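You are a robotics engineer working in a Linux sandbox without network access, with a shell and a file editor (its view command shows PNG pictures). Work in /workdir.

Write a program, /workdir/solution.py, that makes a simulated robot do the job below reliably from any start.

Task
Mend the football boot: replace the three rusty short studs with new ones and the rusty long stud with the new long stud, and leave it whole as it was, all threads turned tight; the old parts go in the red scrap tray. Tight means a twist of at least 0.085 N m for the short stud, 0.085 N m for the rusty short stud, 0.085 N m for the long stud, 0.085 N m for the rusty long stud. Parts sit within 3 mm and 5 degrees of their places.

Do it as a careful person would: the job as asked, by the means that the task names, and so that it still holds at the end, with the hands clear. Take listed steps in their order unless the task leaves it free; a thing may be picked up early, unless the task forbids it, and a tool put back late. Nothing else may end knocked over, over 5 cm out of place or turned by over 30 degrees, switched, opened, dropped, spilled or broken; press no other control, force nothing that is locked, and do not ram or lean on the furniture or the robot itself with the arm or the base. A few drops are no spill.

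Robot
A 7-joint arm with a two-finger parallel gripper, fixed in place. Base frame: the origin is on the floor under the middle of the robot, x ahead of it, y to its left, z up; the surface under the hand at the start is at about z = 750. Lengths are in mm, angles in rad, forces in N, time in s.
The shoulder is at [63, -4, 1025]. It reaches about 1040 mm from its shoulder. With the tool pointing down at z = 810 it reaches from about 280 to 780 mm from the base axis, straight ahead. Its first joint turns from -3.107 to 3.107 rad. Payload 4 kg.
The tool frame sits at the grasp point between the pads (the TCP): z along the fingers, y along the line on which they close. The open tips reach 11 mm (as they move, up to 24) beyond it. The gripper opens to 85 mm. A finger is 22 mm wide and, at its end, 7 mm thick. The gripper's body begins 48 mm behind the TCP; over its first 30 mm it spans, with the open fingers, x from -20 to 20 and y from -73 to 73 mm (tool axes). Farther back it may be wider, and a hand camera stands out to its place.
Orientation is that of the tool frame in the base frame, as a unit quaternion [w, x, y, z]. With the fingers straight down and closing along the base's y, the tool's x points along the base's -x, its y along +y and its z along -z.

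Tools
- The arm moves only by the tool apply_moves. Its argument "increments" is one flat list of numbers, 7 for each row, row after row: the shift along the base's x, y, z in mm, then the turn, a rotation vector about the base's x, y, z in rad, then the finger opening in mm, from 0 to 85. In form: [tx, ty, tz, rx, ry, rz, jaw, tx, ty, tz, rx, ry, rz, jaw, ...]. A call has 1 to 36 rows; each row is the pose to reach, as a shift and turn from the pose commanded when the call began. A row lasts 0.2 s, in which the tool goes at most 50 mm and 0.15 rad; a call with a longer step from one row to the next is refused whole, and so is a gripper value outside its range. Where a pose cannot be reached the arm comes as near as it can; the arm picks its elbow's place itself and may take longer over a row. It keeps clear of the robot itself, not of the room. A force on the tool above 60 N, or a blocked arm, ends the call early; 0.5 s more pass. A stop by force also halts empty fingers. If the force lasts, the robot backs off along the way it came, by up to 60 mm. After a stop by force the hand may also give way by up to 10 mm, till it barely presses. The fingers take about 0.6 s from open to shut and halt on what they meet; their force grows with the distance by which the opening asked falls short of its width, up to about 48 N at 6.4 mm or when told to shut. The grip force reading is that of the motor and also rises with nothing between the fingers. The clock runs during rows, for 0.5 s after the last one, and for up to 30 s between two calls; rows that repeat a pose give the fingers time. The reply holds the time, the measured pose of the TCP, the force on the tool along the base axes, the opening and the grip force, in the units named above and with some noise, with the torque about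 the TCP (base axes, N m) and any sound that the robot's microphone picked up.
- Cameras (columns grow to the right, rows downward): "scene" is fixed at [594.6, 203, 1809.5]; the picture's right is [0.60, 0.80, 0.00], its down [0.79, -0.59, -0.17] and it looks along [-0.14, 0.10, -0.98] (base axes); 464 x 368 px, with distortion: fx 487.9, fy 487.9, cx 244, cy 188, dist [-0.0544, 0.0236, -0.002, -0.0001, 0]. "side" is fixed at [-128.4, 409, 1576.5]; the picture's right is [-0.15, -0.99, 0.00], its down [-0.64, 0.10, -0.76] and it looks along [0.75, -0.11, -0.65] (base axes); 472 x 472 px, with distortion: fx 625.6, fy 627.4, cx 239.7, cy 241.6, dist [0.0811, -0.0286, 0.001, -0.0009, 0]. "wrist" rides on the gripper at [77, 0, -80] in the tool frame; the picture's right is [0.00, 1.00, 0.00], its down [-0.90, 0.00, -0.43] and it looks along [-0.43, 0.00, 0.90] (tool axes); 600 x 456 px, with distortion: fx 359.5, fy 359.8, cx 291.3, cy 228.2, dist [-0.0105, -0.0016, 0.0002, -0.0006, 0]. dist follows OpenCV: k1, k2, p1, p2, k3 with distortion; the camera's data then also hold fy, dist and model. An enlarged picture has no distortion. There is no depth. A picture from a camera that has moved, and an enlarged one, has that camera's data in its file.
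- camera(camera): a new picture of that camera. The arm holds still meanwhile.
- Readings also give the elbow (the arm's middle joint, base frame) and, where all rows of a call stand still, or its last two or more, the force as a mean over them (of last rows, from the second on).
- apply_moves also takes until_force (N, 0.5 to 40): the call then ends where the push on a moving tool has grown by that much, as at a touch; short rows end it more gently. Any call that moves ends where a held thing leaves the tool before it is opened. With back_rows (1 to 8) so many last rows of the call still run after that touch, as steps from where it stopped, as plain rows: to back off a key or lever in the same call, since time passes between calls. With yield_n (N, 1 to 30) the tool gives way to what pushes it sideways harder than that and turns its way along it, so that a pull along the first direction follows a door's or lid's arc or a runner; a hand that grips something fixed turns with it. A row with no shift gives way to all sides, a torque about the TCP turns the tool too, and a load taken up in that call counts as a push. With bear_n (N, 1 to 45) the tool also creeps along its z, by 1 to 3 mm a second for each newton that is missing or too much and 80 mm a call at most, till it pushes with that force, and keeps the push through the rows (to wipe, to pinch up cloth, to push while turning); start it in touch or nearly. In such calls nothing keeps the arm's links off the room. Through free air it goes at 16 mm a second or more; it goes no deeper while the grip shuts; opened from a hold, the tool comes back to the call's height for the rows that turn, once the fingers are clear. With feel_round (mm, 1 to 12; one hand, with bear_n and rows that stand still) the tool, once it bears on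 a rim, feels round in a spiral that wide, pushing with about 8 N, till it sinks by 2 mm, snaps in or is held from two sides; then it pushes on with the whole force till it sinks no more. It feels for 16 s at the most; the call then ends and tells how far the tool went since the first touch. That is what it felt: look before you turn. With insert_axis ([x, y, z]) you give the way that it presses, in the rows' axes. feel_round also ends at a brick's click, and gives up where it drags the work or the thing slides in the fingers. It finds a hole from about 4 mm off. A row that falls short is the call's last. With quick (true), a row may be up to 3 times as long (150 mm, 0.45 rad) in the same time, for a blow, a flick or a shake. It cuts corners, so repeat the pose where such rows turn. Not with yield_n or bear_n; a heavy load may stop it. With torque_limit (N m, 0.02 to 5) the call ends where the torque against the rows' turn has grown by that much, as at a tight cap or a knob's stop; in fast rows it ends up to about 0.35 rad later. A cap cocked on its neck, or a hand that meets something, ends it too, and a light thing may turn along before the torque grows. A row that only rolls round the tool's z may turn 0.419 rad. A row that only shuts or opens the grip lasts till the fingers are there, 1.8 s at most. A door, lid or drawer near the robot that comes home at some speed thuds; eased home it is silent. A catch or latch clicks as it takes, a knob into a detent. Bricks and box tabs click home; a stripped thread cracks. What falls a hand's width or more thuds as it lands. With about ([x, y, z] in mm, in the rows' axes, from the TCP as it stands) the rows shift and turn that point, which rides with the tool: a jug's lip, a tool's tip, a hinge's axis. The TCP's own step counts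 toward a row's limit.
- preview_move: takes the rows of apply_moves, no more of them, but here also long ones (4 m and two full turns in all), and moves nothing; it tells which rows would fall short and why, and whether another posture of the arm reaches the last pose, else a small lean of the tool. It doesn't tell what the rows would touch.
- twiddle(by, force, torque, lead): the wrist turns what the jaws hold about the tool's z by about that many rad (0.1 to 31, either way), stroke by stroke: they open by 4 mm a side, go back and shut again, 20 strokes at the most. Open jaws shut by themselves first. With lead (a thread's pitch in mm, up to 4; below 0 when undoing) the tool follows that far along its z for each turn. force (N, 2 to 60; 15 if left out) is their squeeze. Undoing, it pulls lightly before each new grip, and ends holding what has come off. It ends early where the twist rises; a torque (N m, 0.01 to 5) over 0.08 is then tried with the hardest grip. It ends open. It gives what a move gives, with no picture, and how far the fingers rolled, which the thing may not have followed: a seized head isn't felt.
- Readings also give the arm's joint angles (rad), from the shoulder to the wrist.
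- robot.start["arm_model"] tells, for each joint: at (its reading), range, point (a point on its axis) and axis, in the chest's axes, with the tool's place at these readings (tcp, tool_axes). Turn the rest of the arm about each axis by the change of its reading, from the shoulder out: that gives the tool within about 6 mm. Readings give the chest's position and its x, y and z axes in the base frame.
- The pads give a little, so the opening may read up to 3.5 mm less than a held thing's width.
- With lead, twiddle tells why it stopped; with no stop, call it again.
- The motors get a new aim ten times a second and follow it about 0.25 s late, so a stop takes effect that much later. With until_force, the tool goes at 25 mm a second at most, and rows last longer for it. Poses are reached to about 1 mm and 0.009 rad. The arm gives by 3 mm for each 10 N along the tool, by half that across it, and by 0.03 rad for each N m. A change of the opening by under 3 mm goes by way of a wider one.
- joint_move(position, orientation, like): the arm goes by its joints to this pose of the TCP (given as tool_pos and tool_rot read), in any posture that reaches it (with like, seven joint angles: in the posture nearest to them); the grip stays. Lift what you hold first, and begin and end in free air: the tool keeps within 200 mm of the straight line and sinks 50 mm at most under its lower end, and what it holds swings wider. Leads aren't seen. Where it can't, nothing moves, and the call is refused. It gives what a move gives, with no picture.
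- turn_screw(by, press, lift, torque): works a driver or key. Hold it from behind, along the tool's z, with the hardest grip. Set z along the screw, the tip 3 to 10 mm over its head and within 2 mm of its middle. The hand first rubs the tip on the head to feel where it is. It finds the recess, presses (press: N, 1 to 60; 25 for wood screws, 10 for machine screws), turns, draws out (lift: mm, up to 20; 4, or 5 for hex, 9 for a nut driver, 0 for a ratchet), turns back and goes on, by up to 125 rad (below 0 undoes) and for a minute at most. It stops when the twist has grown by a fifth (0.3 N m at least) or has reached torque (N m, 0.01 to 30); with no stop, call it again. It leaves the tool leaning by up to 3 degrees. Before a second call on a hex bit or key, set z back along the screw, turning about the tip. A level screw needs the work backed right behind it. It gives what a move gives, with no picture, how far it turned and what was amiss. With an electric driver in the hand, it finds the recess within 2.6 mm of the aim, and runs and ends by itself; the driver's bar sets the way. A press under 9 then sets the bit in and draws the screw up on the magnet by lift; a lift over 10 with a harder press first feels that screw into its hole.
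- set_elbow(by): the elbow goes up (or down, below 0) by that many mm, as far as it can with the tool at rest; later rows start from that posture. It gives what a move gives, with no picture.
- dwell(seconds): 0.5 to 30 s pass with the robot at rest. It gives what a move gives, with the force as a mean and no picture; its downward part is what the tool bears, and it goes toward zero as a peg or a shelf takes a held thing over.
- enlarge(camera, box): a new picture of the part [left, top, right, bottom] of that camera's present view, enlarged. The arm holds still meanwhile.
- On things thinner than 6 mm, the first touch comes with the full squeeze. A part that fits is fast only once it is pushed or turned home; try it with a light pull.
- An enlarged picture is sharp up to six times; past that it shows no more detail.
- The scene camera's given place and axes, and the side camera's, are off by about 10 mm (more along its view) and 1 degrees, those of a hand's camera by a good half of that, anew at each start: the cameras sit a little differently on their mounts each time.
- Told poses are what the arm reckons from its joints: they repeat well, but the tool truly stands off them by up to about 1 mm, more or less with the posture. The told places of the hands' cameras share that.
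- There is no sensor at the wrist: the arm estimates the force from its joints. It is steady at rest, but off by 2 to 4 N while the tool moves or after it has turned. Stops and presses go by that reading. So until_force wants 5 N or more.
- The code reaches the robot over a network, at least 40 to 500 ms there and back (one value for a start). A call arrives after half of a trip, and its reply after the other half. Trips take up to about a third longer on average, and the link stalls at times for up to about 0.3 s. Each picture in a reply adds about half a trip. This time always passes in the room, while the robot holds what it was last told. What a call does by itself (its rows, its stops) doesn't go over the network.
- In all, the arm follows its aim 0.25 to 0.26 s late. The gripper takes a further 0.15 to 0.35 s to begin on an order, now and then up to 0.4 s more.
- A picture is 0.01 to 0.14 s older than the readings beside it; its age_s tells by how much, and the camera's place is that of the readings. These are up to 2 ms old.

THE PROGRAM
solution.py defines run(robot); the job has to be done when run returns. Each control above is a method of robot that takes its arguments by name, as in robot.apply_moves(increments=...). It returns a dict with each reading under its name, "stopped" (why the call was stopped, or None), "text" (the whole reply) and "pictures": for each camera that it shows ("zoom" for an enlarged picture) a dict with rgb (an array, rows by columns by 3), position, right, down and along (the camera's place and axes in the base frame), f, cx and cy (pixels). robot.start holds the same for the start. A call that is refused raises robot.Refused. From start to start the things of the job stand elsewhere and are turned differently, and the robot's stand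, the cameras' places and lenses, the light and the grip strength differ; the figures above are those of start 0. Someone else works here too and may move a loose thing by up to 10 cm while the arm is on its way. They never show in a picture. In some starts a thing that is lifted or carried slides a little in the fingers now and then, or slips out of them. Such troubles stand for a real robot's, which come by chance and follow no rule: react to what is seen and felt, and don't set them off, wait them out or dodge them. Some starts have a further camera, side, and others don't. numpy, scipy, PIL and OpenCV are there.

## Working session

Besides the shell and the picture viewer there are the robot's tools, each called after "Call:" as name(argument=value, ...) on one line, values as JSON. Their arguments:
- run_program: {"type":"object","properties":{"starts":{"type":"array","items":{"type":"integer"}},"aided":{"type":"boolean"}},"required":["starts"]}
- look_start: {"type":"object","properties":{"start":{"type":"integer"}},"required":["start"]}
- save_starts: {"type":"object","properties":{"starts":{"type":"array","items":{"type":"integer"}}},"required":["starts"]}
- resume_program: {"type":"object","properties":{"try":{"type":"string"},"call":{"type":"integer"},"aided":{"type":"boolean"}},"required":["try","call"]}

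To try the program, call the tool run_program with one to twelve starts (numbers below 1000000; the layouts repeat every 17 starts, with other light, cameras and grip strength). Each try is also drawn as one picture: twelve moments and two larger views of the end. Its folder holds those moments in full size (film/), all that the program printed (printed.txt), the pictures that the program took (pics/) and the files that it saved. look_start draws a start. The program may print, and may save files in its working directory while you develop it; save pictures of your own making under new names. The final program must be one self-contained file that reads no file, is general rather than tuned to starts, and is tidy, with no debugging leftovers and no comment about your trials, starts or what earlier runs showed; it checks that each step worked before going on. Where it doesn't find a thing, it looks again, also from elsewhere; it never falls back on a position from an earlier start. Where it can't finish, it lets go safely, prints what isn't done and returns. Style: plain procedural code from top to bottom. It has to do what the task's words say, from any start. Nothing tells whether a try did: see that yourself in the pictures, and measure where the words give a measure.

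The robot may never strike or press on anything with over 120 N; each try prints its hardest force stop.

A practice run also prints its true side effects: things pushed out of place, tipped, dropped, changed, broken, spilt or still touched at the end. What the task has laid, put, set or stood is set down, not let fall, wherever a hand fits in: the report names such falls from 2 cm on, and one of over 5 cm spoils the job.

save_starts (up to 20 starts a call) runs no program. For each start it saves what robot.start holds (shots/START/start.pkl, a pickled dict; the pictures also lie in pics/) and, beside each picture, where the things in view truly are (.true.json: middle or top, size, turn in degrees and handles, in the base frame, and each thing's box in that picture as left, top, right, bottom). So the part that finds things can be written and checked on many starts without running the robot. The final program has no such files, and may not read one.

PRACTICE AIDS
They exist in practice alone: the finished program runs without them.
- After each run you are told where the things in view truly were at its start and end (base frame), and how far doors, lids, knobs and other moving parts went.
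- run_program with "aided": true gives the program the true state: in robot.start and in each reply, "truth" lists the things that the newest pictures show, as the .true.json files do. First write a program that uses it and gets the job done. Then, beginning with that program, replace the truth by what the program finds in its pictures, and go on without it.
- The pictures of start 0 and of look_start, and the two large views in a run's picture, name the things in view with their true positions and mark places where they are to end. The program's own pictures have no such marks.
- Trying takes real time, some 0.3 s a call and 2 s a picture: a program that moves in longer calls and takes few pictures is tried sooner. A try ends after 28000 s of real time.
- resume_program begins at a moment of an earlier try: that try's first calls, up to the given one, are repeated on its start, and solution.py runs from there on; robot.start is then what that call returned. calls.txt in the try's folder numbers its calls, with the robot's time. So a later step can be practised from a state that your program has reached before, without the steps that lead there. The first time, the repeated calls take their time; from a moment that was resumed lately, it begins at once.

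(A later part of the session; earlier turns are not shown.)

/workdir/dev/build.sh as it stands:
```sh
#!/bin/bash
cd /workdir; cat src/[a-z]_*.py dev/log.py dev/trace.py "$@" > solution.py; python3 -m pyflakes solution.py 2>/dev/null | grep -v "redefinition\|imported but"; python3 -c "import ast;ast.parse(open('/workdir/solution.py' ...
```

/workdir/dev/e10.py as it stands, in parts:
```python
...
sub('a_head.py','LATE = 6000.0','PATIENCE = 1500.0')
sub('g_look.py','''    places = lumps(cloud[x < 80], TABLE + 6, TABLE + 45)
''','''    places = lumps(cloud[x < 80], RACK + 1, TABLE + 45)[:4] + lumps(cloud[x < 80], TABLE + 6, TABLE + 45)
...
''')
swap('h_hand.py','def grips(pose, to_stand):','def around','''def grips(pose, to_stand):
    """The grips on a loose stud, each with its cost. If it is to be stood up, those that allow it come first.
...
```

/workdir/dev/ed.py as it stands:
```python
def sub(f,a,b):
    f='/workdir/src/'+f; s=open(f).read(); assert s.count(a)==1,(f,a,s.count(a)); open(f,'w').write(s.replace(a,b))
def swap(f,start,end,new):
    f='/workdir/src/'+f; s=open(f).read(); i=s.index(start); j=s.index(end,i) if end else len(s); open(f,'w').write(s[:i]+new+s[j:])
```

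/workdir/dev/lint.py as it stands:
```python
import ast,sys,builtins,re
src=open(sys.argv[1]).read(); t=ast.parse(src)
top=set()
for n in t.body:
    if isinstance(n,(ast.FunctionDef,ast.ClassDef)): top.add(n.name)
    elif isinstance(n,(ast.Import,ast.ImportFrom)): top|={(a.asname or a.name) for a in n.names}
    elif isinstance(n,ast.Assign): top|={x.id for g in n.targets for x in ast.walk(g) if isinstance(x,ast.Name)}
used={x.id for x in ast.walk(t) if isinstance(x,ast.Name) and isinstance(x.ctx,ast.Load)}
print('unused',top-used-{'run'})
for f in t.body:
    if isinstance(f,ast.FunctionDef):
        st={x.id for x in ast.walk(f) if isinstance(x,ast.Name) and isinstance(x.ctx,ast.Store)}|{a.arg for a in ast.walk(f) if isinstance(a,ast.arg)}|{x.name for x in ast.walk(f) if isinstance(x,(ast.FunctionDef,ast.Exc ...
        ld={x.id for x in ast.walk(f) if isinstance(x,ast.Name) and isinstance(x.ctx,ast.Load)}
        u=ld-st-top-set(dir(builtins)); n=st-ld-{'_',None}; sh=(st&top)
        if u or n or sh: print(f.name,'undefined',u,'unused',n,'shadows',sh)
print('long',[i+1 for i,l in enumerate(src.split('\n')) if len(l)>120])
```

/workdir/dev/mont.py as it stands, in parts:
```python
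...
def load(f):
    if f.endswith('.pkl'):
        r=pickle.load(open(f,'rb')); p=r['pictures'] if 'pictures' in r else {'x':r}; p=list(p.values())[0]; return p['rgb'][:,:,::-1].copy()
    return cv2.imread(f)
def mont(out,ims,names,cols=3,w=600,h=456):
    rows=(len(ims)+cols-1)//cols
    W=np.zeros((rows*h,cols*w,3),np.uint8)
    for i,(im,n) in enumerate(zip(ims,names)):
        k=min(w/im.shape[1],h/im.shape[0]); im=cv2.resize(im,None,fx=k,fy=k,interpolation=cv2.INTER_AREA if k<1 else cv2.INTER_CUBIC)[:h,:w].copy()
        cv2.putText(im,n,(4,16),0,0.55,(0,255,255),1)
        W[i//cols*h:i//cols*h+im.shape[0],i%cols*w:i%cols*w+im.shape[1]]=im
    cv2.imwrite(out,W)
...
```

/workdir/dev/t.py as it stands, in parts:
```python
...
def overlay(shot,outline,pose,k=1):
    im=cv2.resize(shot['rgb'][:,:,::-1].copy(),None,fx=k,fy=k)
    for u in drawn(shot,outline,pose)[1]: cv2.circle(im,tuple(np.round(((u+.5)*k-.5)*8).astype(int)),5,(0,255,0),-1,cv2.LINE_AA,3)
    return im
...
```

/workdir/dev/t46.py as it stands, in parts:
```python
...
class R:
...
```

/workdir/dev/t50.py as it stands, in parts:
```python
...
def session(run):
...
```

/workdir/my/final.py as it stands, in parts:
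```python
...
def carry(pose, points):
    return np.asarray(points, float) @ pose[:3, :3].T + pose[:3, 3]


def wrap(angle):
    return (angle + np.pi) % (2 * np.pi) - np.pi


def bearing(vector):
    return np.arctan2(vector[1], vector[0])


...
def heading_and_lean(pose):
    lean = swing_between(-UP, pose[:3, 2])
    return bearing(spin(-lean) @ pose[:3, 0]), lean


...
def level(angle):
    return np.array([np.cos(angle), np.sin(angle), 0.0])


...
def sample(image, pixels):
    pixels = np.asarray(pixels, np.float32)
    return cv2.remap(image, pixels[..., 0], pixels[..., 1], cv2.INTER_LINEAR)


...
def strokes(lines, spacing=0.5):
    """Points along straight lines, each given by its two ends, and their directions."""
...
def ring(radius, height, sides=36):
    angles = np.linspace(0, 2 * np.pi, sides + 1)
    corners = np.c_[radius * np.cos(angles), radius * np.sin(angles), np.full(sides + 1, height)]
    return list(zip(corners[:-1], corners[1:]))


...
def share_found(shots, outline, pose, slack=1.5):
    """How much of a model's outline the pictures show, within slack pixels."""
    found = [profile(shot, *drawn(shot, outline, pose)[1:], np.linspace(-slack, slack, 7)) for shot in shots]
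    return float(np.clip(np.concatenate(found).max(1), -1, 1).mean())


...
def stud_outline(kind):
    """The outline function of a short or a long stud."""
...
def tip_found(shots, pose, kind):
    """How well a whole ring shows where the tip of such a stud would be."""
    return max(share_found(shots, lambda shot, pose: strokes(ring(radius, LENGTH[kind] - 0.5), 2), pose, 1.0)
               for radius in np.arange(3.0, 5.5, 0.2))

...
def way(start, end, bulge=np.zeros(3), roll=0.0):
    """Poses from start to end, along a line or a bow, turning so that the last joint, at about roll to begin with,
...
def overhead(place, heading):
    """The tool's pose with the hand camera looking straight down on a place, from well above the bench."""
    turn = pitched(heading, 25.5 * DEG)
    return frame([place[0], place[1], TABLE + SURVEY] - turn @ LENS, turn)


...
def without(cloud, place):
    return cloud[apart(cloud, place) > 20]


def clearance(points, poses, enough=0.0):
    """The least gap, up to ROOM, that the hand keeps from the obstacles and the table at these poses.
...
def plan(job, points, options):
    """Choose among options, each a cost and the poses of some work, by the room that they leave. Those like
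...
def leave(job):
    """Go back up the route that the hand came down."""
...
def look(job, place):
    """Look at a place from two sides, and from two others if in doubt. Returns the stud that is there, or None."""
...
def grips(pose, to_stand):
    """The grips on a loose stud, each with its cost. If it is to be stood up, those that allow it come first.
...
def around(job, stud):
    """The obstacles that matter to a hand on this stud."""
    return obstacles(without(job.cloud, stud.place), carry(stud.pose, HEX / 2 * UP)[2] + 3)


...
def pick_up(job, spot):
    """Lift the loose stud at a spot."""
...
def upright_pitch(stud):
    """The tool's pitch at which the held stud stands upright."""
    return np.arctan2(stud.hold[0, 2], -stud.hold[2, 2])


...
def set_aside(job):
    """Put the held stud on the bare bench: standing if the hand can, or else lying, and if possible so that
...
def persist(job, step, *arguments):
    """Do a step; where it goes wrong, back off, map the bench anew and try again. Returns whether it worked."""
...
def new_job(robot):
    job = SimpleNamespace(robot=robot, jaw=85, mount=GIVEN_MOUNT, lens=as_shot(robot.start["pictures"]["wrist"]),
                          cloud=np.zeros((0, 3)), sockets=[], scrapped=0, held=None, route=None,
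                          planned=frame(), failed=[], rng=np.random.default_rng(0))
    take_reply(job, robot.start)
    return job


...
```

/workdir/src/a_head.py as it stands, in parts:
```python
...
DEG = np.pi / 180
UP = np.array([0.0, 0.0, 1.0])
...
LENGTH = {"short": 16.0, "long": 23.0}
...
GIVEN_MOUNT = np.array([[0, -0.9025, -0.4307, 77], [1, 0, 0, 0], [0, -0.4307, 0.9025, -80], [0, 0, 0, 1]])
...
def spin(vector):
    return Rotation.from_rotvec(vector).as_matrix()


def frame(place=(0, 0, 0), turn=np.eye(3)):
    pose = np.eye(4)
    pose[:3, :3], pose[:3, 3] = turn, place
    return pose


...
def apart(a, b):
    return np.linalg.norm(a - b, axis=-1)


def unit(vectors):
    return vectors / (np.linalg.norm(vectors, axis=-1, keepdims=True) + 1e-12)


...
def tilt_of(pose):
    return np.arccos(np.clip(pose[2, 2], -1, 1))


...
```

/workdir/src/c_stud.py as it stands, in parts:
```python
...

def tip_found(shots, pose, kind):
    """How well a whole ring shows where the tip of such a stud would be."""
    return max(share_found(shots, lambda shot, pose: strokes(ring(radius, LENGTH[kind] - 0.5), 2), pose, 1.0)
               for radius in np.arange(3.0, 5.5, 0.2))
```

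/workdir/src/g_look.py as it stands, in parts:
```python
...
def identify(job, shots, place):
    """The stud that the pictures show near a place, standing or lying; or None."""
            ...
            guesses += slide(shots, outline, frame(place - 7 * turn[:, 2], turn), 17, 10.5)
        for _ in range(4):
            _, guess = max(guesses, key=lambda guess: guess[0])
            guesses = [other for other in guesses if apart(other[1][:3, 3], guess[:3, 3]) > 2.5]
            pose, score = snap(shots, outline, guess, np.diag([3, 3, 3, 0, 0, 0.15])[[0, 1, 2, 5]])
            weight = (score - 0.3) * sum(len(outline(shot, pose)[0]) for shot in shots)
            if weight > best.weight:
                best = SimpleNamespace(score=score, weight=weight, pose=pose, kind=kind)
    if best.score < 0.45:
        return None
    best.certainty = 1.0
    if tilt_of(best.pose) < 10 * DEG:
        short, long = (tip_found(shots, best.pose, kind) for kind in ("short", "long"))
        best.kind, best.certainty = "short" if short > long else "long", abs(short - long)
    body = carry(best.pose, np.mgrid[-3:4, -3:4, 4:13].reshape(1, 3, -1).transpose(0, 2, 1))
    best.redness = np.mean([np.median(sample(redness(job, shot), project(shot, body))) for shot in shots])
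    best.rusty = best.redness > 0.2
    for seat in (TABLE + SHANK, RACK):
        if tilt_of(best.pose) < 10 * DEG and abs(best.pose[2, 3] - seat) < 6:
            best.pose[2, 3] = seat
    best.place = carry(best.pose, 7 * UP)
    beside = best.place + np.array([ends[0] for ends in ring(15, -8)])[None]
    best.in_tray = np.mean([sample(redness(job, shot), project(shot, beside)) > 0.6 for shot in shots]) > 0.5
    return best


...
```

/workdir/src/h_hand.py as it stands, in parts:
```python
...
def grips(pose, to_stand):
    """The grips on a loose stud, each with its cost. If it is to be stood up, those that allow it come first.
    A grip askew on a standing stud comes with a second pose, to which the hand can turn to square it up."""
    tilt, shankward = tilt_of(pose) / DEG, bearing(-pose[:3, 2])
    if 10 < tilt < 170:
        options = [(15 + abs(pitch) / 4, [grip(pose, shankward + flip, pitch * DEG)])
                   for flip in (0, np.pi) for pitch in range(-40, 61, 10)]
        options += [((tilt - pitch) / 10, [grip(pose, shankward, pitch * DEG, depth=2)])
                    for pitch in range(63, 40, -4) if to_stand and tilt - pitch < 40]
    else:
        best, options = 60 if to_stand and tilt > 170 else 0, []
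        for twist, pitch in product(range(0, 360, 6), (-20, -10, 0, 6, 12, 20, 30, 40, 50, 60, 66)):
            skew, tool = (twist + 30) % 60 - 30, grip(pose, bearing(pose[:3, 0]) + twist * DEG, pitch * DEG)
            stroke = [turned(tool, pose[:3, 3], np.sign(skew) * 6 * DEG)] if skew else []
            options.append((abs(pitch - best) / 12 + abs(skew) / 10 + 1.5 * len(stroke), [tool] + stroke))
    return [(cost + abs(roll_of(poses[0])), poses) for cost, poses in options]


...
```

```bash
cd /workdir && cat > dev/t52.py <<'E'
exec(open('/workdir/dev/t50.py').read().split("if __name__")[0])
_s=snap; log=[]
def snap(*a):
    r=_s(*a); log.append((a[0],r)); return r
ims=[]
for st in (64,57,61,63,56,60):
    job,ld,pics=session('022_start%d'%st); shots,(pose,sc)=log[-1]
    d=np.linalg.inv(GIVEN_MOUNT)@job.mount
    print(st,round(sc,2),d[:3,3].round(1),(Rotation.from_matrix(d[:3,:3]).as_rotvec()/DEG).round(2))
    if st==64:
        ims+=[overlay(s,pad_outline,pose) for s in shots]
        for pair,pl in (((339,341),(618,23,776)),):
            sh=[ld('/workdir/runs/022_start64/pics/%d_zoom.json'%n) for n in pair]
            for kind in LENGTH:
                p,q=_s(sh,stud_outline(kind),frame([618,23,769],spin(UP*-66*DEG)),np.diag([3,3,3,0,0,.15])[[0,1,2,5]]); print(kind,p[:3,3].round(1),round(q,2),[round(tip_found(sh,p,k),2) for k in LENGTH])
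                if kind=='short': ims+=[overlay(s,stud_outline(kind),p)[113:340,150:450] for s in sh]
mont('/workdir/my/c.png',ims,['']*len(ims),3,500,380)
E
python3 dev/t52.py
```

```text
64 0.85 [ 5.7  2.  -3.5] [-0.24 -0.52 -0.04]
short [618.3  22.4 769.9] 0.46 [0.49, 0.32]
long [618.2  22.6 769.1] 0.47 [0.49, 0.34]
57 0.86 [ 3.7 -2.9 -1. ] [-0.17 -0.63  0.01]
61 0.65 [-8.  -2.2 -4.2] [-0.44  0.07  0.16]
63 0.83 [-1.4  0.9  6.7] [0.04 0.3  0.16]
56 0.87 [ 3.5 -1.9  4.4] [-0.16 -0.17  0.03]
60 0.86 [ 2.7 -4.4 -7.5] [ 0.36 -0.27  0.19]
```

View /workdir/my/c.png

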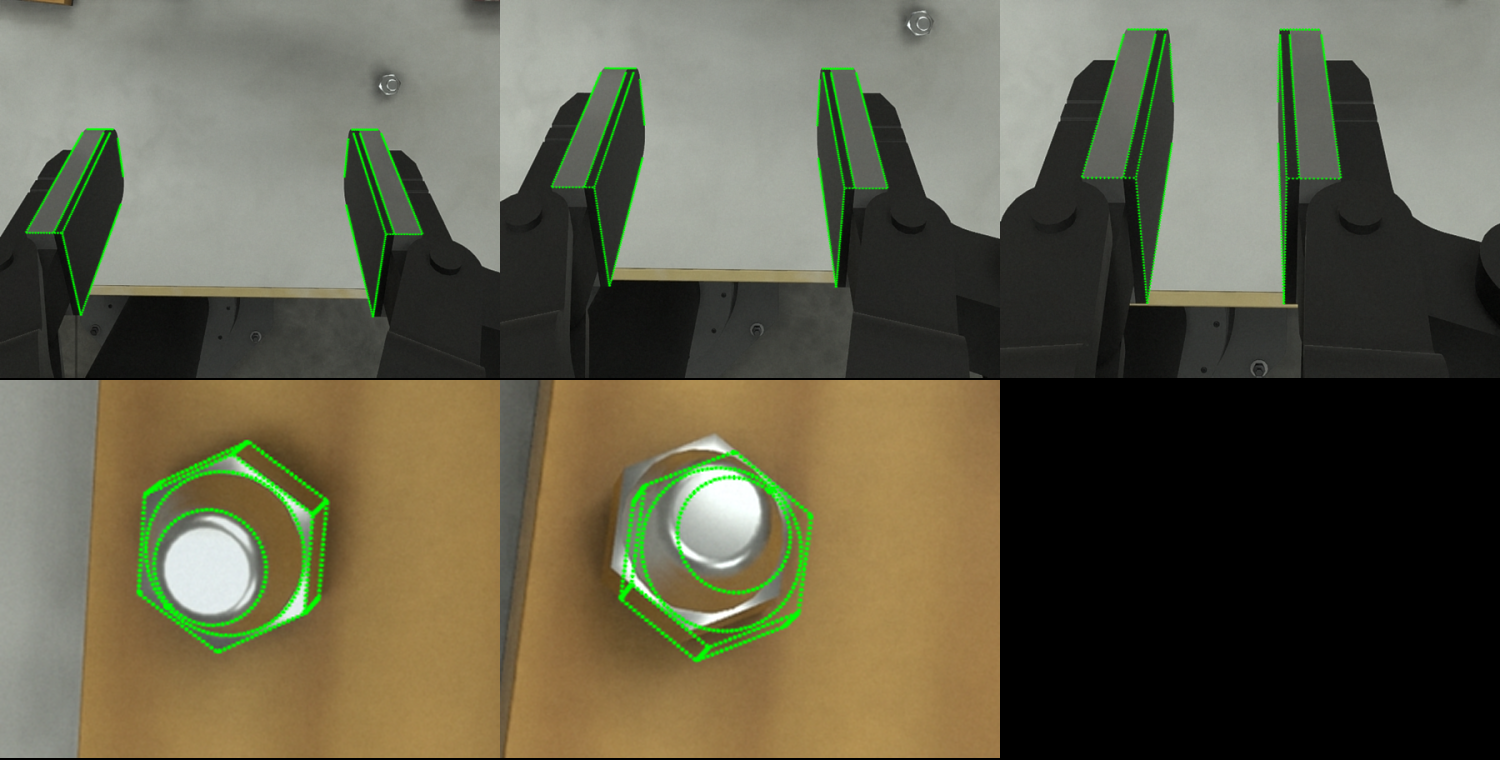

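```bash
cd /workdir && cat > dev/e11.py <<'E'
import sys; sys.path.insert(0,'/workdir/dev')
from ed import sub, swap
swap('c_stud.py','def tip_found',None,'''def tip_found(shot, pose, kind):
    """How well a whole ring shows where the tip of such a stud would be."""
    rings = (strokes(ring(radius, LENGTH[kind] - 0.5), 2) for radius in np.arange(3.0, 5.5, 0.2))
    return max(share_found([shot], lambda *_: tip, pose, 1.0) for tip in rings)
''')
swap('g_look.py','    if best.score < 0.45:','    body = carry','''    if best.score < 0.35:
        return None
    best.certainty, standing = 1.0, tilt_of(best.pose) < 10 * DEG
    if standing:
        poses, scores = zip(*(snap([shot], stud_outline(best.kind), best.pose, 2 * np.eye(6)[:2], (14, 8, 5, 3, 2))
                              for shot in shots))
        short, long = (np.mean([tip_found(*fit, kind) for fit in zip(shots, poses)]) for kind in ("short", "long"))
        best.kind, best.certainty = "short" if short > long else "long", abs(short - long)
        best.score = max(best.score, np.mean(scores) - 0.05)
    if best.score < 0.45:
        return None
''')
sub('g_look.py','''        if tilt_of(best.pose) < 10 * DEG and abs(best.pose[2, 3] - seat) < 6:''','''        if standing and abs(best.pose[2, 3] - seat) < 6:''')
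E
python3 dev/e11.py; sed -n '/^def identify/,/^def look/p' src/g_look.py | tail -32
cat > dev/t53.py <<'E'
exec(open('/workdir/dev/t50.py').read().split("if __name__")[0])
from multiprocessing import Pool
import random
cv2.setNumThreads(1)
def one(x):
    f,bend=x; d=pickle.load(open(f,'rb')); job=SimpleNamespace(white=d['white']); shots=[{k:v for k,v in s.items() if k in('rgb','pose','f','centre','tool')} for s in d['shots']]
    if bend:
        rng=np.random.default_rng(hash(f)%1000); w=unit(rng.normal(size=3)*[1,1,.3])*bend*DEG
        for s in shots: s['pose']=s['tool']@frame([0,0,10],spin(w))@frame([0,0,-10])@np.linalg.inv(s['tool'])@s['pose']
    r=identify(job,shots,d['place']); ts=[t for t in d['truth'] if apart(np.array(t['centre']),d['place'])<14]
    return f,bend,(ts[0] if ts else None),len(d['truth']),r
if __name__=='__main__':
    job,ld,pics=session('022_start64')
    for pair,pl in (((339,341),(618,23,776)),((603,605),(618,23,776)),((821,823),(618,23,776)),((343,345),(644,-18,776)),((515,517),(677,17,778))):
        s=identify(job,[ld('/workdir/runs/022_start64/pics/%d_zoom.json'%n) for n in pair],np.array(pl,float)); print(pair,s.kind,round(s.certainty,2),round(s.score,2),s.pose[:3,3].round(1),flush=True)
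    random.seed(1); pos=pickle.load(open('/workdir/my/idfiles.pkl','rb')); res=pickle.load(open('/workdir/my/idres.pkl','rb'))
    low=[r[0] for r in res if r[1][2]<800]; high=[r[0] for r in res if r[1][2]>800]
    neg=[]
    for l in glob.glob('/workdir/runs/02[01]_*/log.txt'):
        neg+=[l[:-7]+m+'.pkl' for m in re.findall(r'identify (id\d+) \[[^\]]*\] None \[\]',open(l).read())]
    jobs=[(f,0) for f in random.sample(low,60)+random.sample(high,50)+random.sample(neg,110)]+[(f,.45) for f in random.sample(low,40)]
    with Pool(2) as p: out=p.map(one,jobs,2)
    for bend in (0,.45):
        c=[];n=0
        for f,b,t,nt,r in out:
            if b!=bend: continue
            if t is None:
                n+=1
                if r: print('FALSE',f,round(r.score,2),r.kind)
            elif r is None: print('MISS',b,f,t['name'],t['tilt'])
            else:
                if r.kind not in t['name'] or r.rusty!=('rusty' in t['name']): print('WRONG',b,f,t['name'],t['tilt'],r.kind,r.rusty,round(r.certainty,2))
                c.append((r.certainty,r.score))
        print(bend,len(c),n,np.percentile(c,[0,3,10,50],axis=0).T.round(2).tolist())
E
timeout 570 python3 dev/t53.py
```

```text
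            guesses += slide(shots, outline, frame(place - 7 * turn[:, 2], turn), 17, 10.5)
        for _ in range(4):
            _, guess = max(guesses, key=lambda guess: guess[0])
            guesses = [other for other in guesses if apart(other[1][:3, 3], guess[:3, 3]) > 2.5]
            pose, score = snap(shots, outline, guess, np.diag([3, 3, 3, 0, 0, 0.15])[[0, 1, 2, 5]])
            weight = (score - 0.3) * sum(len(outline(shot, pose)[0]) for shot in shots)
            if weight > best.weight:
                best = SimpleNamespace(score=score, weight=weight, pose=pose, kind=kind)
    if best.score < 0.35:
        return None
    best.certainty, standing = 1.0, tilt_of(best.pose) < 10 * DEG
    if standing:
        poses, scores = zip(*(snap([shot], stud_outline(best.kind), best.pose, 2 * np.eye(6)[:2], (14, 8, 5, 3, 2))
                              for shot in shots))
        short, long = (np.mean([tip_found(*fit, kind) for fit in zip(shots, poses)]) for kind in ("short", "long"))
        best.kind, best.certainty = "short" if short > long else "long", abs(short - long)
        best.score = max(best.score, np.mean(scores) - 0.05)
    if best.score < 0.45:
        return None
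    body = carry(best.pose, np.mgrid[-3:4, -3:4, 4:13].reshape(1, 3, -1).transpose(0, 2, 1))
    best.redness = np.mean([np.median(sample(redness(job, shot), project(shot, body))) for shot in shots])
    best.rusty = best.redness > 0.2
    for seat in (TABLE + SHANK, RACK):
        if standing and abs(best.pose[2, 3] - seat) < 6:
            best.pose[2, 3] = seat
    best.place = carry(best.pose, 7 * UP)
    beside = best.place + np.array([ends[0] for ends in ring(15, -8)])[None]
    best.in_tray = np.mean([sample(redness(job, shot), project(shot, beside)) > 0.6 for shot in shots]) > 0.5
    return best


def look(job, place):
(339, 341) short 0.06 0.53 [617.5  23.3 770. ]
(603, 605) short 0.24 0.52 [617.6  22.5 770. ]
(821, 823) short 0.07 0.52 [617.8  23.4 770. ]
(343, 345) short 0.39 0.61 [644.6 -17.2 770. ]
(515, 517) long 0.37 0.64 [677.3  18.8 770. ]
MISS 0 /workdir/runs/020_start27/id126.pkl rusty long stud 29
MISS 0 /workdir/runs/020_start22/id063.pkl rusty short stud 61
0 108 110 [[0.2, 0.24, 0.3, 0.36], [0.45, 0.54, 0.6, 0.64]]
MISS 0.45 /workdir/runs/020_start27/id126.pkl rusty long stud 29
0.45 39 0 [[0.27, 0.31, 0.31, 0.39], [0.52, 0.52, 0.55, 0.63]]
```

```bash
cd /workdir && cat > dev/x8.py <<'E'


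# DEV square-up test
def run(robot):
    job = new_job(robot)
    if not persist(job,get_ready): return
    def take(job,spot):
        t=job.reply['t']; pick_up(job,spot); w=job.reply['width']
        print(spot.stud.kind,spot.stud.place.round(),'width',w,'took',round(job.reply['t']-t),'pitch',round(upright_pitch(job.held)/DEG))
        set_aside(job)
    for spot in sorted(job.spots[:6], key=lambda spot: spot.place @ job.boot[:3, 0]):
        if job.reply['t']>520: break
        try:
            spot.stud=look(job,spot.place)
            if spot.stud and spot.stud.place[2]>770: take(job,spot)
        except (Trouble,robot.Refused) as e:
            print('TROUBLE',e); leave(job); break
E
dev/build.sh dev/x8.py; cat src/[a-z]_*.py > my/final.py; python3 dev/lint.py my/final.py
cat > dev/t54.py <<'E'
exec(open('/workdir/dev/t46.py').read().split("def grips2")[0])
seen=set(); part=int(sys.argv[1])
for f in sorted(glob.glob('/workdir/runs/020_*/map001.pkl')+glob.glob('/workdir/runs/021_*/map001.pkl')+glob.glob('/workdir/runs/01[67]_*/map001.pkl'),reverse=True):
    st=int(re.search(r'start(\d+)',f).group(1))
    if st%17 in seen: continue
    seen.add(st%17)
    if st%17%2!=part: continue
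    d=pickle.load(open(f,'rb')); th={}
    for g in glob.glob('/workdir/shots/%d/pics/*.true.json'%(st%17)):
        for t in json.load(open(g))['things']:
            if t['name'] in('short stud','long stud') and t['centre'][2]<800: th[tuple(t['centre'])]=t
    job=SimpleNamespace(robot=R(),boot=d['boot'],cloud=d['cloud'],sole=906.,jaw=28,failed=[],aim=overhead(d['boot'][:3,3],0),reply={'joint angles':[0]*7}); out=[]
    for t in sorted(th.values(),key=lambda t:(t['centre'][2],t['centre'][0])):
        kind=t['name'].split()[0]; p=np.array(t['centre'],float); p[2]-= 5 if kind=='short' else 8.5
        pose=frame(p,spin(UP*(t['yaw']+30)*DEG)); stud=SimpleNamespace(pose=pose,place=carry(pose,7*UP)); pts=around(job,stud); t0=time.time()
        try:
            r,o=plan(job,pts,grips(pose,True)); h,l=heading_and_lean(r[-1])
            out.append('tw%3.0f p%3.0f gap%5.1f %2.0fs'%(wrap(6*(h-bearing(pose[:3,0])))/6/DEG,l@level(h-90*DEG)/DEG,clearance(pts,[r[3],r[2],o[3]]+way(r[2],r[0])),time.time()-t0))
        except Trouble: out.append('NONE'+' '*15)
        job.cloud=without(job.cloud,stud.place)
    print(st%17,' | '.join(out),flush=True)
E
(timeout 300 python3 dev/t54.py 0 > my/g0.txt 2>&1 &  timeout 300 python3 dev/t54.py 1 > my/g1.txt 2>&1; wait); sort -n my/g0.txt my/g1.txt
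```

```text
unused set()
pad_outline undefined set() unused {'pose'} shadows set()
long []
0 tw  0 p 12 gap 12.0  0s | tw  0 p 50 gap 11.5  1s | tw-18 p 60 gap  9.7  2s | tw  0 p 66 gap 12.0  1s
1 tw  0 p 20 gap 12.0  0s | tw  0 p  6 gap  5.4  2s | tw  0 p 30 gap 12.0  1s | tw  0 p 12 gap  1.2  1s
2 tw 24 p 20 gap 11.9  2s | tw  0 p 30 gap 11.3  1s | tw  0 p 66 gap 11.0  2s | tw 12 p 66 gap  7.0  1s
3 tw  0 p 50 gap 12.0  1s | tw  0 p 30 gap 12.0  1s | tw-12 p 66 gap  8.4  2s | tw -0 p  0 gap  4.3  1s
4 tw -0 p  6 gap 12.0  0s | tw  0 p 50 gap 11.4  1s | tw-18 p 66 gap 12.0  2s | tw  0 p  6 gap  5.8  1s
5 tw -0 p 50 gap 12.0  1s | tw  0 p 50 gap 10.6  1s | tw  0 p  6 gap  6.6  2s | tw  0 p 60 gap  4.7  1s
6 tw 24 p 20 gap 11.4  2s | tw  0 p 50 gap 11.4  1s | tw-12 p 60 gap 10.3  2s | tw  0 p  0 gap  4.5  1s
7 tw  0 p  0 gap 12.0  0s | tw  0 p 30 gap 12.0  1s | tw -0 p  6 gap  5.5  2s | tw  6 p 60 gap  5.0  1s
8 tw  0 p 30 gap 12.0  1s | tw  0 p 50 gap 11.8  1s | tw-24 p 50 gap  8.5  2s | tw  0 p  0 gap  5.0  1s
9 tw  0 p  6 gap  7.8  1s | tw  0 p 30 gap 11.8  1s | tw  0 p  6 gap  5.3  2s | tw  0 p 12 gap  3.3  1s
10 tw-12 p  6 gap  7.0  1s | tw  0 p 50 gap 12.0  1s | tw-24 p 66 gap  7.3  2s | tw  6 p  6 gap  5.2  1s
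11 tw  0 p 20 gap 12.0  1s | tw  0 p 30 gap 12.0  1s | tw-18 p 50 gap 11.8  2s | tw  0 p 60 gap  5.3  1s
12 tw -0 p 50 gap 12.0  2s | tw  0 p 30 gap 12.0  1s | tw  0 p  6 gap  5.3  2s | tw  0 p 12 gap  1.8  1s
13 tw  0 p  0 gap 12.0  0s | tw  0 p 50 gap 12.0  1s | tw-12 p 60 gap  9.6  2s | tw  0 p  6 gap  7.6  1s
14 tw  0 p 12 gap 12.0  0s | tw  0 p 50 gap 12.0  1s | tw  0 p 12 gap  7.5  2s | tw  0 p 66 gap  9.8  1s
15 tw  0 p  6 gap 12.0  0s | tw  0 p 30 gap 12.0  1s | tw  6 p  6 gap  7.7  2s | tw  0 p 12 gap  0.9  1s
16 tw  0 p 40 gap 12.0  1s | tw  0 p 50 gap 11.8  1s | tw-12 p 60 gap 12.0  2s | tw  6 p 66 gap  7.4  1s
```

```bash
cd /workdir && python3 - <<'E'
import sys; sys.path.insert(0,'/workdir/dev')
from ed import sub
sub('h_hand.py','abs(skew) / 10 + 1.5 * len(stroke)','abs(skew) / 8')
E
(timeout 300 python3 dev/t54.py 0 > my/g0.txt 2>&1 &  timeout 300 python3 dev/t54.py 1 > my/g1.txt 2>&1; wait); sort -n my/g0.txt my/g1.txt | sed 's/ *[0-9]s//g'; dev/build.sh dev/x8.py; grep -n "tip_found\|LATE" dev/log.py dev/trace.py solution.py
```

```text
0 tw  0 p 12 gap 12.0 | tw  0 p 50 gap 11.5 | tw-18 p 60 gap  9.7 | tw  0 p 66 gap 12.0
1 tw  0 p 20 gap 12.0 | tw  6 p  6 gap  7.4 | tw  0 p 30 gap 12.0 | tw -6 p 12 gap  2.9
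2 tw 24 p 20 gap 11.9 | tw  0 p 30 gap 11.3 | tw -6 p 50 gap 11.7 | tw 12 p 66 gap  7.0
3 tw  0 p 50 gap 12.0 | tw  0 p 30 gap 12.0 | tw-12 p 66 gap  8.4 | tw -0 p  0 gap  4.3
4 tw -0 p  6 gap 12.0 | tw  0 p 50 gap 11.4 | tw-18 p 66 gap 12.0 | tw  0 p  6 gap  5.8
5 tw -0 p 50 gap 12.0 | tw  0 p 50 gap 10.6 | tw  0 p  6 gap  6.6 | tw  0 p 60 gap  4.7
6 tw 12 p 40 gap 12.0 | tw  0 p 50 gap 11.4 | tw-12 p 60 gap 10.3 | tw  0 p  0 gap  4.5
7 tw  0 p  0 gap 12.0 | tw  0 p 30 gap 12.0 | tw 12 p  6 gap  7.9 | tw  6 p 60 gap  5.0
8 tw  0 p 30 gap 12.0 | tw  0 p 50 gap 11.8 | tw-24 p 50 gap  8.5 | tw  0 p  0 gap  5.0
9 tw  0 p  6 gap  7.8 | tw  0 p 30 gap 11.8 | tw-12 p 66 gap 11.2 | tw -6 p 12 gap  4.9
10 tw-12 p  6 gap  7.0 | tw  0 p 50 gap 12.0 | tw-24 p 66 gap  7.3 | tw  6 p  6 gap  5.2
11 tw  0 p 20 gap 12.0 | tw  0 p 30 gap 12.0 | tw-12 p 60 gap 11.9 | tw  0 p 60 gap  5.3
12 tw -0 p 50 gap 12.0 | tw  0 p 30 gap 12.0 | tw  6 p  6 gap  6.0 | tw -6 p 12 gap  3.5
13 tw  0 p  0 gap 12.0 | tw  0 p 50 gap 12.0 | tw-12 p 60 gap  9.6 | tw  0 p  6 gap  7.6
14 tw  0 p 12 gap 12.0 | tw  0 p 50 gap 12.0 | tw  0 p 12 gap  7.5 | tw  0 p 66 gap  9.8
15 tw  0 p  6 gap 12.0 | tw  0 p 30 gap 12.0 | tw  6 p  6 gap  7.7 | tw -6 p 12 gap  2.5
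16 tw  0 p 40 gap 12.0 | tw  0 p 50 gap 11.8 | tw  6 p  6 gap  7.6 | tw  6 p 66 gap  7.4
solution.py:295:def tip_found(shot, pose, kind):
solution.py:757:        short, long = (np.mean([tip_found(*fit, kind) for fit in zip(shots, poses)]) for kind in ("short", "long"))
```

```bash
cd /workdir && sed -i 's/if spot.stud and spot.stud.place\[2\]>770: take/if spot.stud: take/' dev/x8.py && dev/build.sh dev/x8.py && tail -8 solution.py
```

```text
        set_aside(job)
    for spot in sorted(job.spots[:6], key=lambda spot: spot.place @ job.boot[:3, 0]):
        if job.reply['t']>520: break
        try:
            spot.stud=look(job,spot.place)
            if spot.stud: take(job,spot)
        except (Trouble,robot.Refused) as e:
            print('TROUBLE',e); leave(job); break
```

Call:
run_program(starts=[2,57,59,61,64,66], aided=true)

```text
start 2: the program ran to its end; ended at 249 s after 148 calls; force stops 0; side effects: stud is still touched; picture: runs/023_start2/film.png
truly, at the start (base frame, mm): short stud middle [513.0, 152.0, 761.0], turned 89.0 degrees; short stud middle [559.0, 233.0, 775.0], turned -90.0 degrees; short stud middle [549.0, -36.0, 918.0], turned 0.0 degrees; short stud middle [589.0, 195.0, 775.0], turned -90.0 degrees; long stud middle [619.0, 233.0, 778.0], turned -90.0 degrees; long stud middle [599.0, 94.0, 922.0], turned 0.0 degrees; rusty short stud middle [555.0, -88.0, 918.0], turned 0.0 degrees; rusty short stud middle [601.0, -88.0, 918.0], turned 0.0 degrees; rusty short stud middle [607.0, -36.0, 918.0], turned 0.0 degrees; rusty long stud middle [556.0, 94.0, 922.0], turned 0.0 degrees; scrap tray top [582.0, -205.0, 754.0], turned -90.0 degrees
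truly, at the end (base frame, mm): short stud middle [460.0, 224.0, 761.0], turned -122.0 degrees; short stud middle [460.0, 225.0, 956.0], turned -92.0 degrees; short stud middle [549.0, -36.0, 918.0], turned 0.0 degrees; short stud middle [589.0, 195.0, 775.0], turned -90.0 degrees; long stud middle [619.0, 233.0, 778.0], turned -90.0 degrees; long stud middle [599.0, 94.0, 922.0], turned 0.0 degrees; rusty short stud middle [555.0, -88.0, 918.0], turned 0.0 degrees; rusty short stud middle [601.0, -88.0, 918.0], turned 0.0 degrees; rusty short stud middle [607.0, -36.0, 918.0], turned 0.0 degrees; rusty long stud middle [556.0, 94.0, 922.0], turned 0.0 degrees; scrap tray top [582.0, -205.0, 754.0], turned -90.0 degrees; water mister trigger middle [585.0, 283.0, 915.0], turned to -0.0 degrees (shut 0.0, open 22.0); white water mister middle [585.0, 309.0, 854.0], turned 90.0 degrees; amber soap bottle pump middle [688.0, 230.0, 907.0], slid to -0.0 (shut 0.0, open 11.0); stud rack middle [574.0, 214.0, 760.0], turned -90.0 degrees; amber soap bottle middle [688.0, 232.0, 818.0], turned 60.0 degrees
truly, parts that move: conditioner bottle pump slides from 0 (shut) to 11 (open) mm: -0 at the start, -0 to -0 on the way, -0 at the end; water mister trigger turns from 0 (shut) to 22 (open) degrees: -0 at the start, -0 to -0 on the way, -0 at the end; white foam cleaner bottle pump slides from 0 (shut) to 11 (open) mm: -0 at the start, -0 to -0 on the way, -0 at the end; amber soap bottle pump slides from 0 (shut) to 11 (open) mm: -0 at the start, -0 to -0 on the way, -0 at the end; acetone dish pump slides from 0 (shut) to 6 (open) mm: -0 at the start, -0 to -0 on the way, -0 at the end
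short [514. 151. 763.] width 16.0 took 39 pitch 20
short [560. 232. 777.] width 16.0 took 25 pitch 50
TROUBLE the arm stopped on its way: stopped in row 2: the force on the tool changed by as much as was asked; the commanded pose now lies on the row's line, as far along as the tool got

start 57: the program ran to its end; ended at 245 s after 141 calls; force stops 0; side effects: stud is still touched; picture: runs/023_start57/film.png
truly, at the start (base frame, mm): short stud middle [527.0, -217.0, 761.0], turned -111.0 degrees; short stud middle [607.0, 62.0, 775.0], turned -96.0 degrees; short stud middle [599.0, -186.0, 918.0], turned 0.0 degrees; short stud middle [633.0, 22.0, 775.0], turned -96.0 degrees; long stud middle [666.0, 57.0, 778.0], turned -96.0 degrees; long stud middle [650.0, -56.0, 922.0], turned 0.0 degrees; rusty short stud middle [605.0, -238.0, 918.0], turned 0.0 degrees; rusty short stud middle [651.0, -238.0, 918.0], turned 0.0 degrees; rusty short stud middle [657.0, -186.0, 918.0], turned 0.0 degrees; rusty long stud middle [607.0, -56.0, 922.0], turned 0.0 degrees; scrap tray top [538.0, -308.0, 754.0], turned -169.0 degrees
truly, at the end (base frame, mm): short stud middle [441.0, -341.0, 758.0], turned -129.0 degrees; short stud middle [430.0, -330.0, 953.0], turned -132.0 degrees; short stud middle [599.0, -186.0, 918.0], turned 0.0 degrees; short stud middle [633.0, 22.0, 775.0], turned -96.0 degrees; long stud middle [666.0, 57.0, 778.0], turned -96.0 degrees; long stud middle [650.0, -56.0, 922.0], turned 0.0 degrees; rusty short stud middle [605.0, -238.0, 918.0], turned 0.0 degrees; rusty short stud middle [651.0, -238.0, 918.0], turned 0.0 degrees; rusty short stud middle [657.0, -186.0, 918.0], turned 0.0 degrees;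 rusty long stud middle [607.0, -56.0, 922.0], turned 0.0 degrees; scrap tray top [538.0, -308.0, 754.0], turned -169.0 degrees; red scrap tray middle [538.0, -308.0, 764.0], turned -169.0 degrees; conditioner bottle pump middle [740.0, -269.0, 897.0], slid to -0.0 (shut 0.0, open 11.0); red paint brush middle [615.0, -519.0, 754.0], turned 94.0 degrees; white foam cleaner bottle pump middle [770.0, -396.0, 947.0], slid to -0.0 (shut 0.0, open 11.0); lid middle [745.0, -352.0, 819.0], turned 90.0 degrees
truly, parts that move: conditioner bottle pump slides from 0 (shut) to 11 (open) mm: -0 at the start, -0 to -0 on the way, -0 at the end; water mister trigger turns from 0 (shut) to 22 (open) degrees: -0 at the start, -0 to -0 on the way, -0 at the end; white foam cleaner bottle pump slides from 0 (shut) to 11 (open) mm: -0 at the start, -0 to -0 on the way, -0 at the end; amber soap bottle pump slides from 0 (shut) to 11 (open) mm: -0 at the start, -0 to -0 on the way, -0 at the end; acetone dish pump slides from 0 (shut) to 6 (open) mm: -0 at the start, -0 to -0 on the way, -0 at the end
short [ 527. -217.  763.] width 16.4 took 26 pitch 50
short [606.  62. 777.] width 16.0 took 21 pitch 30
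TROUBLE the arm stopped on its way: stopped in row 2: the force on the tool changed by as much as was asked; the commanded pose now lies on the row's line, as far along as the tool got

start 59: the program ran to its end; ended at 161 s after 90 calls; force stops 0; side effects: none; picture: runs/023_start59/film.png
truly, at the start (base frame, mm): short stud middle [480.0, -210.0, 761.0], turned -65.0 degrees; short stud middle [561.0, 60.0, 775.0], turned -93.0 degrees; short stud middle [549.0, -186.0, 918.0], turned 0.0 degrees; short stud middle [589.0, 21.0, 775.0], turned -93.0 degrees; long stud middle [621.0, 57.0, 778.0], turned -93.0 degrees; long stud middle [600.0, -56.0, 922.0], turned 0.0 degrees; rusty short stud middle [555.0, -238.0, 918.0], turned 0.0 degrees; rusty short stud middle [601.0, -238.0, 918.0], turned 0.0 degrees; rusty short stud middle [607.0, -186.0, 918.0], turned 0.0 degrees; rusty long stud middle [557.0, -56.0, 922.0], turned 0.0 degrees; scrap tray top [589.0, -323.0, 754.0], turned -179.0 degrees; conditioner bottle pump middle [690.0, -269.0, 897.0], slid to -0.0 (shut 0.0, open 11.0); white foam cleaner bottle pump middle [720.0, -396.0, 947.0], slid to -0.0 (shut 0.0, open 11.0)
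truly, at the end (base frame, mm): short stud middle [397.0, -264.0, 758.0], turned -109.0 degrees; short stud middle [561.0, 60.0, 775.0], turned -93.0 degrees; short stud middle [549.0, -186.0, 918.0], turned 0.0 degrees; short stud middle [589.0, 21.0, 775.0], turned -93.0 degrees; long stud middle [621.0, 57.0, 778.0], turned -93.0 degrees; long stud middle [600.0, -56.0, 922.0], turned 0.0 degrees; rusty short stud middle [555.0, -238.0, 918.0], turned 0.0 degrees; rusty short stud middle [601.0, -238.0, 918.0], turned 0.0 degrees; rusty short stud middle [607.0, -186.0, 918.0], turned 0.0 degrees; rusty long stud middle [557.0, -56.0, 922.0], turned 0.0 degrees; scrap tray top [589.0, -323.0, 754.0], turned -179.0 degrees; conditioner bottle pump middle [690.0, -269.0, 897.0], slid to -0.0 (shut 0.0, open 11.0); red scrap tray middle [589.0, -323.0, 764.0], turned -179.0 degrees; lid middle [687.0, -181.0, 811.0], turned 90.0 degrees; lid middle [691.0, -96.0, 838.0], turned 90.0 degrees; lid middle [689.0, -141.0, 811.0], turned 90.0 degrees
truly, parts that move: conditioner bottle pump slides from 0 (shut) to 11 (open) mm: -0 at the start, -0 to -0 on the way, -0 at the end; white foam cleaner bottle pump slides from 0 (shut) to 11 (open) mm: -0 at the start, -0 to -0 on the way, -0 at the end; water mister trigger turns from 0 (shut) to 22 (open) degrees: -0 at the start, -0 to -0 on the way, -0 at the end; amber soap bottle pump slides from 0 (shut) to 11 (open) mm: -0 at the start, -0 to -0 on the way, -0 at the end; acetone dish pump slides from 0 (shut) to 6 (open) mm: -0 at the start, -0 to -0 on the way, -0 at the end
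TROUBLE the stud is no longer there

start 61: the program ran to its end; ended at 379 s after 213 calls; force stops 0; side effects: stud is still touched; picture: runs/023_start61/film.png
truly, at the start (base frame, mm): short stud middle [502.0, 103.0, 761.0], turned -80.0 degrees; short stud middle [570.0, 107.0, 775.0], turned -93.0 degrees; short stud middle [549.0, -136.0, 918.0], turned 0.0 degrees; short stud middle [598.0, 67.0, 775.0], turned -93.0 degrees; long stud middle [630.0, 104.0, 778.0], turned -93.0 degrees; long stud middle [600.0, -6.0, 922.0], turned 0.0 degrees; rusty short stud middle [555.0, -188.0, 918.0], turned 0.0 degrees; rusty short stud middle [601.0, -188.0, 918.0], turned 0.0 degrees; rusty short stud middle [607.0, -136.0, 918.0], turned 0.0 degrees; rusty long stud middle [557.0, -6.0, 922.0], turned 0.0 degrees; scrap tray top [465.0, -194.0, 754.0], turned 66.0 degrees
truly, at the end (base frame, mm): short stud middle [448.0, -303.0, 761.0], turned -128.0 degrees; short stud middle [489.0, -304.0, 761.0], turned -95.0 degrees; short stud middle [549.0, -136.0, 918.0], turned 0.0 degrees; short stud middle [487.0, -21.0, 761.0], turned -154.0 degrees; long stud middle [488.0, -302.0, 959.0], turned 174.0 degrees; long stud middle [600.0, -6.0, 922.0], turned 0.0 degrees; rusty short stud middle [555.0, -188.0, 918.0], turned 0.0 degrees; rusty short stud middle [601.0, -188.0, 918.0], turned 0.0 degrees; rusty short stud middle [607.0, -136.0, 918.0], turned 0.0 degrees; rusty long stud middle [557.0, -6.0, 922.0], turned 0.0 degrees; scrap tray top [465.0, -194.0, 754.0], turned 66.0 degrees; conditioner bottle pump middle [690.0, -219.0, 897.0], slid to -0.0 (shut 0.0, open 11.0); white foam cleaner bottle pump middle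 [720.0, -346.0, 947.0], slid to -0.0 (shut 0.0, open 11.0); red scrap tray middle [465.0, -194.0, 764.0], turned 66.0 degrees; lid middle [695.0, -302.0, 819.0], turned 90.0 degrees; white foam cleaner bottle middle [719.0, -345.0, 864.0], turned 100.0 degrees
truly, parts that move: conditioner bottle pump slides from 0 (shut) to 11 (open) mm: -0 at the start, -0 to -0 on the way, -0 at the end; white foam cleaner bottle pump slides from 0 (shut) to 11 (open) mm: -0 at the start, -0 to -0 on the way, -0 at the end; acetone dish pump slides from 0 (shut) to 6 (open) mm: -0 at the start, -0 to -0 on the way, -0 at the end; water mister trigger turns from 0 (shut) to 22 (open) degrees: -0 at the start, -0 to -0 on the way, -0 at the end; amber soap bottle pump slides from 0 (shut) to 11 (open) mm: -0 at the start, -0 to -0 on the way, -0 at the end
short [501. 103. 763.] width 16.1 took 25 pitch 6
short [569. 106. 777.] width 16.1 took 23 pitch 50
short [598.  67. 777.] width 16.3 took 34 pitch 60
long [630. 103. 777.] width 16.1 took 26 pitch 0
TROUBLE the arm stopped on its way: stopped in row 2: the force on the tool changed by as much as was asked; the commanded pose now lies on the row's line, as far along as the tool got

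start 64: the program ran to its end; ended at 163 s after 95 calls; force stops 0; side effects: none; picture: runs/023_start64/film.png
truly, at the start (base frame, mm): short stud middle [506.0, -296.0, 761.0], turned -50.0 degrees; short stud middle [618.0, 23.0, 775.0], turned -96.0 degrees; short stud middle [599.0, -236.0, 918.0], turned 0.0 degrees; short stud middle [644.0, -18.0, 775.0], turned -96.0 degrees; long stud middle [677.0, 17.0, 778.0], turned -96.0 degrees; long stud middle [650.0, -106.0, 922.0], turned 0.0 degrees; rusty short stud middle [605.0, -288.0, 918.0], turned 0.0 degrees; rusty short stud middle [651.0, -288.0, 918.0], turned 0.0 degrees; rusty short stud middle [657.0, -236.0, 918.0], turned 0.0 degrees; rusty long stud middle [607.0, -106.0, 922.0], turned 0.0 degrees; scrap tray top [632.0, -405.0, 754.0], turned -90.0 degrees; water mister trigger middle [635.0, 83.0, 915.0], turned to -0.0 degrees (shut 0.0, open 22.0)
truly, at the end (base frame, mm): short stud middle [493.0, -298.0, 758.0], turned -73.0 degrees; short stud middle [618.0, 23.0, 775.0], turned -96.0 degrees; short stud middle [599.0, -236.0, 918.0], turned 0.0 degrees; short stud middle [644.0, -18.0, 775.0], turned -96.0 degrees; long stud middle [677.0, 17.0, 778.0], turned -96.0 degrees; long stud middle [650.0, -106.0, 922.0], turned 0.0 degrees; rusty short stud middle [605.0, -288.0, 918.0], turned 0.0 degrees; rusty short stud middle [651.0, -288.0, 918.0], turned 0.0 degrees; rusty short stud middle [657.0, -236.0, 918.0], turned 0.0 degrees; rusty long stud middle [607.0, -106.0, 922.0], turned 0.0 degrees; scrap tray top [632.0, -405.0, 754.0], turned -90.0 degrees; red scrap tray middle [632.0, -405.0, 764.0], turned -90.0 degrees; conditioner bottle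 pump middle [740.0, -319.0, 897.0], slid to -0.0 (shut 0.0, open 11.0); lid middle [737.0, -231.0, 811.0], turned 90.0 degrees; conditioner bottle middle [738.0, -318.0, 813.0], turned 110.0 degrees; lid middle [739.0, -191.0, 811.0], turned 90.0 degrees
truly, parts that move: water mister trigger turns from 0 (shut) to 22 (open) degrees: -0 at the start, -0 to -0 on the way, -0 at the end; conditioner bottle pump slides from 0 (shut) to 11 (open) mm: -0 at the start, -0 to -0 on the way, -0 at the end; amber soap bottle pump slides from 0 (shut) to 11 (open) mm: -0 at the start, -0 to -0 on the way, -0 at the end; acetone dish pump slides from 0 (shut) to 6 (open) mm: -0 at the start, -0 to -0 on the way, -0 at the end; white foam cleaner bottle pump slides from 0 (shut) to 11 (open) mm: -0 at the start, -0 to -0 on the way, -0 at the end
TROUBLE the fingers do not hold the stud

start 66: the program ran to its end; ended at 279 s after 147 calls; force stops 0; side effects: stud is still touched; picture: runs/023_start66/film.png
truly, at the start (base frame, mm): short stud middle [446.0, -27.0, 761.0], turned -17.0 degrees; short stud middle [567.0, 174.0, 775.0], turned -90.0 degrees; short stud middle [549.0, -86.0, 918.0], turned 0.0 degrees; short stud middle [597.0, 136.0, 775.0], turned -90.0 degrees; long stud middle [627.0, 174.0, 778.0], turned -90.0 degrees; long stud middle [599.0, 44.0, 922.0], turned 0.0 degrees; rusty short stud middle [555.0, -138.0, 918.0], turned 0.0 degrees; rusty short stud middle [601.0, -138.0, 918.0], turned 0.0 degrees; rusty short stud middle [607.0, -86.0, 918.0], turned 0.0 degrees; rusty long stud middle [556.0, 44.0, 922.0], turned 0.0 degrees; scrap tray top [582.0, -255.0, 754.0], turned -90.0 degrees; conditioner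 bottle pump middle [690.0, -169.0, 897.0], slid to -0.0 (shut 0.0, open 11.0)
truly, at the end (base frame, mm): short stud middle [503.0, -206.0, 759.0], turned 49.0 degrees; short stud middle [492.0, -190.0, 955.0], turned -115.0 degrees; short stud middle [549.0, -86.0, 918.0], turned 0.0 degrees; short stud middle [597.0, 136.0, 775.0], turned -90.0 degrees; long stud middle [627.0, 174.0, 778.0], turned -90.0 degrees; long stud middle [599.0, 44.0, 922.0], turned 0.0 degrees; rusty short stud middle [555.0, -138.0, 918.0], turned 0.0 degrees; rusty short stud middle [601.0, -138.0, 918.0], turned 0.0 degrees; rusty short stud middle [607.0, -86.0, 918.0], turned 0.0 degrees; rusty long stud middle [556.0, 44.0, 922.0], turned 0.0 degrees; scrap tray top [582.0, -255.0, 754.0], turned -90.0 degrees; conditioner bottle pump middle [690.0, -169.0, 897.0], slid to -0.0 (shut 0.0, open 11.0); red scrap tray middle [582.0, -255.0, 764.0], turned -90.0 degrees; white foam cleaner bottle pump middle [720.0, -296.0, 947.0], slid to -0.0 (shut 0.0, open 11.0); conditioner bottle middle [688.0, -168.0, 813.0], turned 110.0 degrees; lid middle [746.0, -203.0, 921.0], turned 78.0 degrees
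truly, parts that move: conditioner bottle pump slides from 0 (shut) to 11 (open) mm: -0 at the start, -0 to -0 on the way, -0 at the end; water mister trigger turns from 0 (shut) to 22 (open) degrees: -0 at the start, -0 to -0 on the way, -0 at the end; white foam cleaner bottle pump slides from 0 (shut) to 11 (open) mm: -0 at the start, -0 to -0 on the way, -0 at the end; amber soap bottle pump slides from 0 (shut) to 11 (open) mm: -0 at the start, -0 to -0 on the way, -0 at the end; acetone dish pump slides from 0 (shut) to 6 (open) mm: -0 at the start, -0 to -0 on the way, -0 at the end
short [444. -28. 763.] width 16.0 took 27 pitch 6
short [566. 172. 777.] width 16.4 took 28 pitch 40
TROUBLE the arm stopped on its way: stopped in row 2: the force on the tool changed by as much as was asked; the commanded pose now lies on the row's line, as far along as the tool got
```

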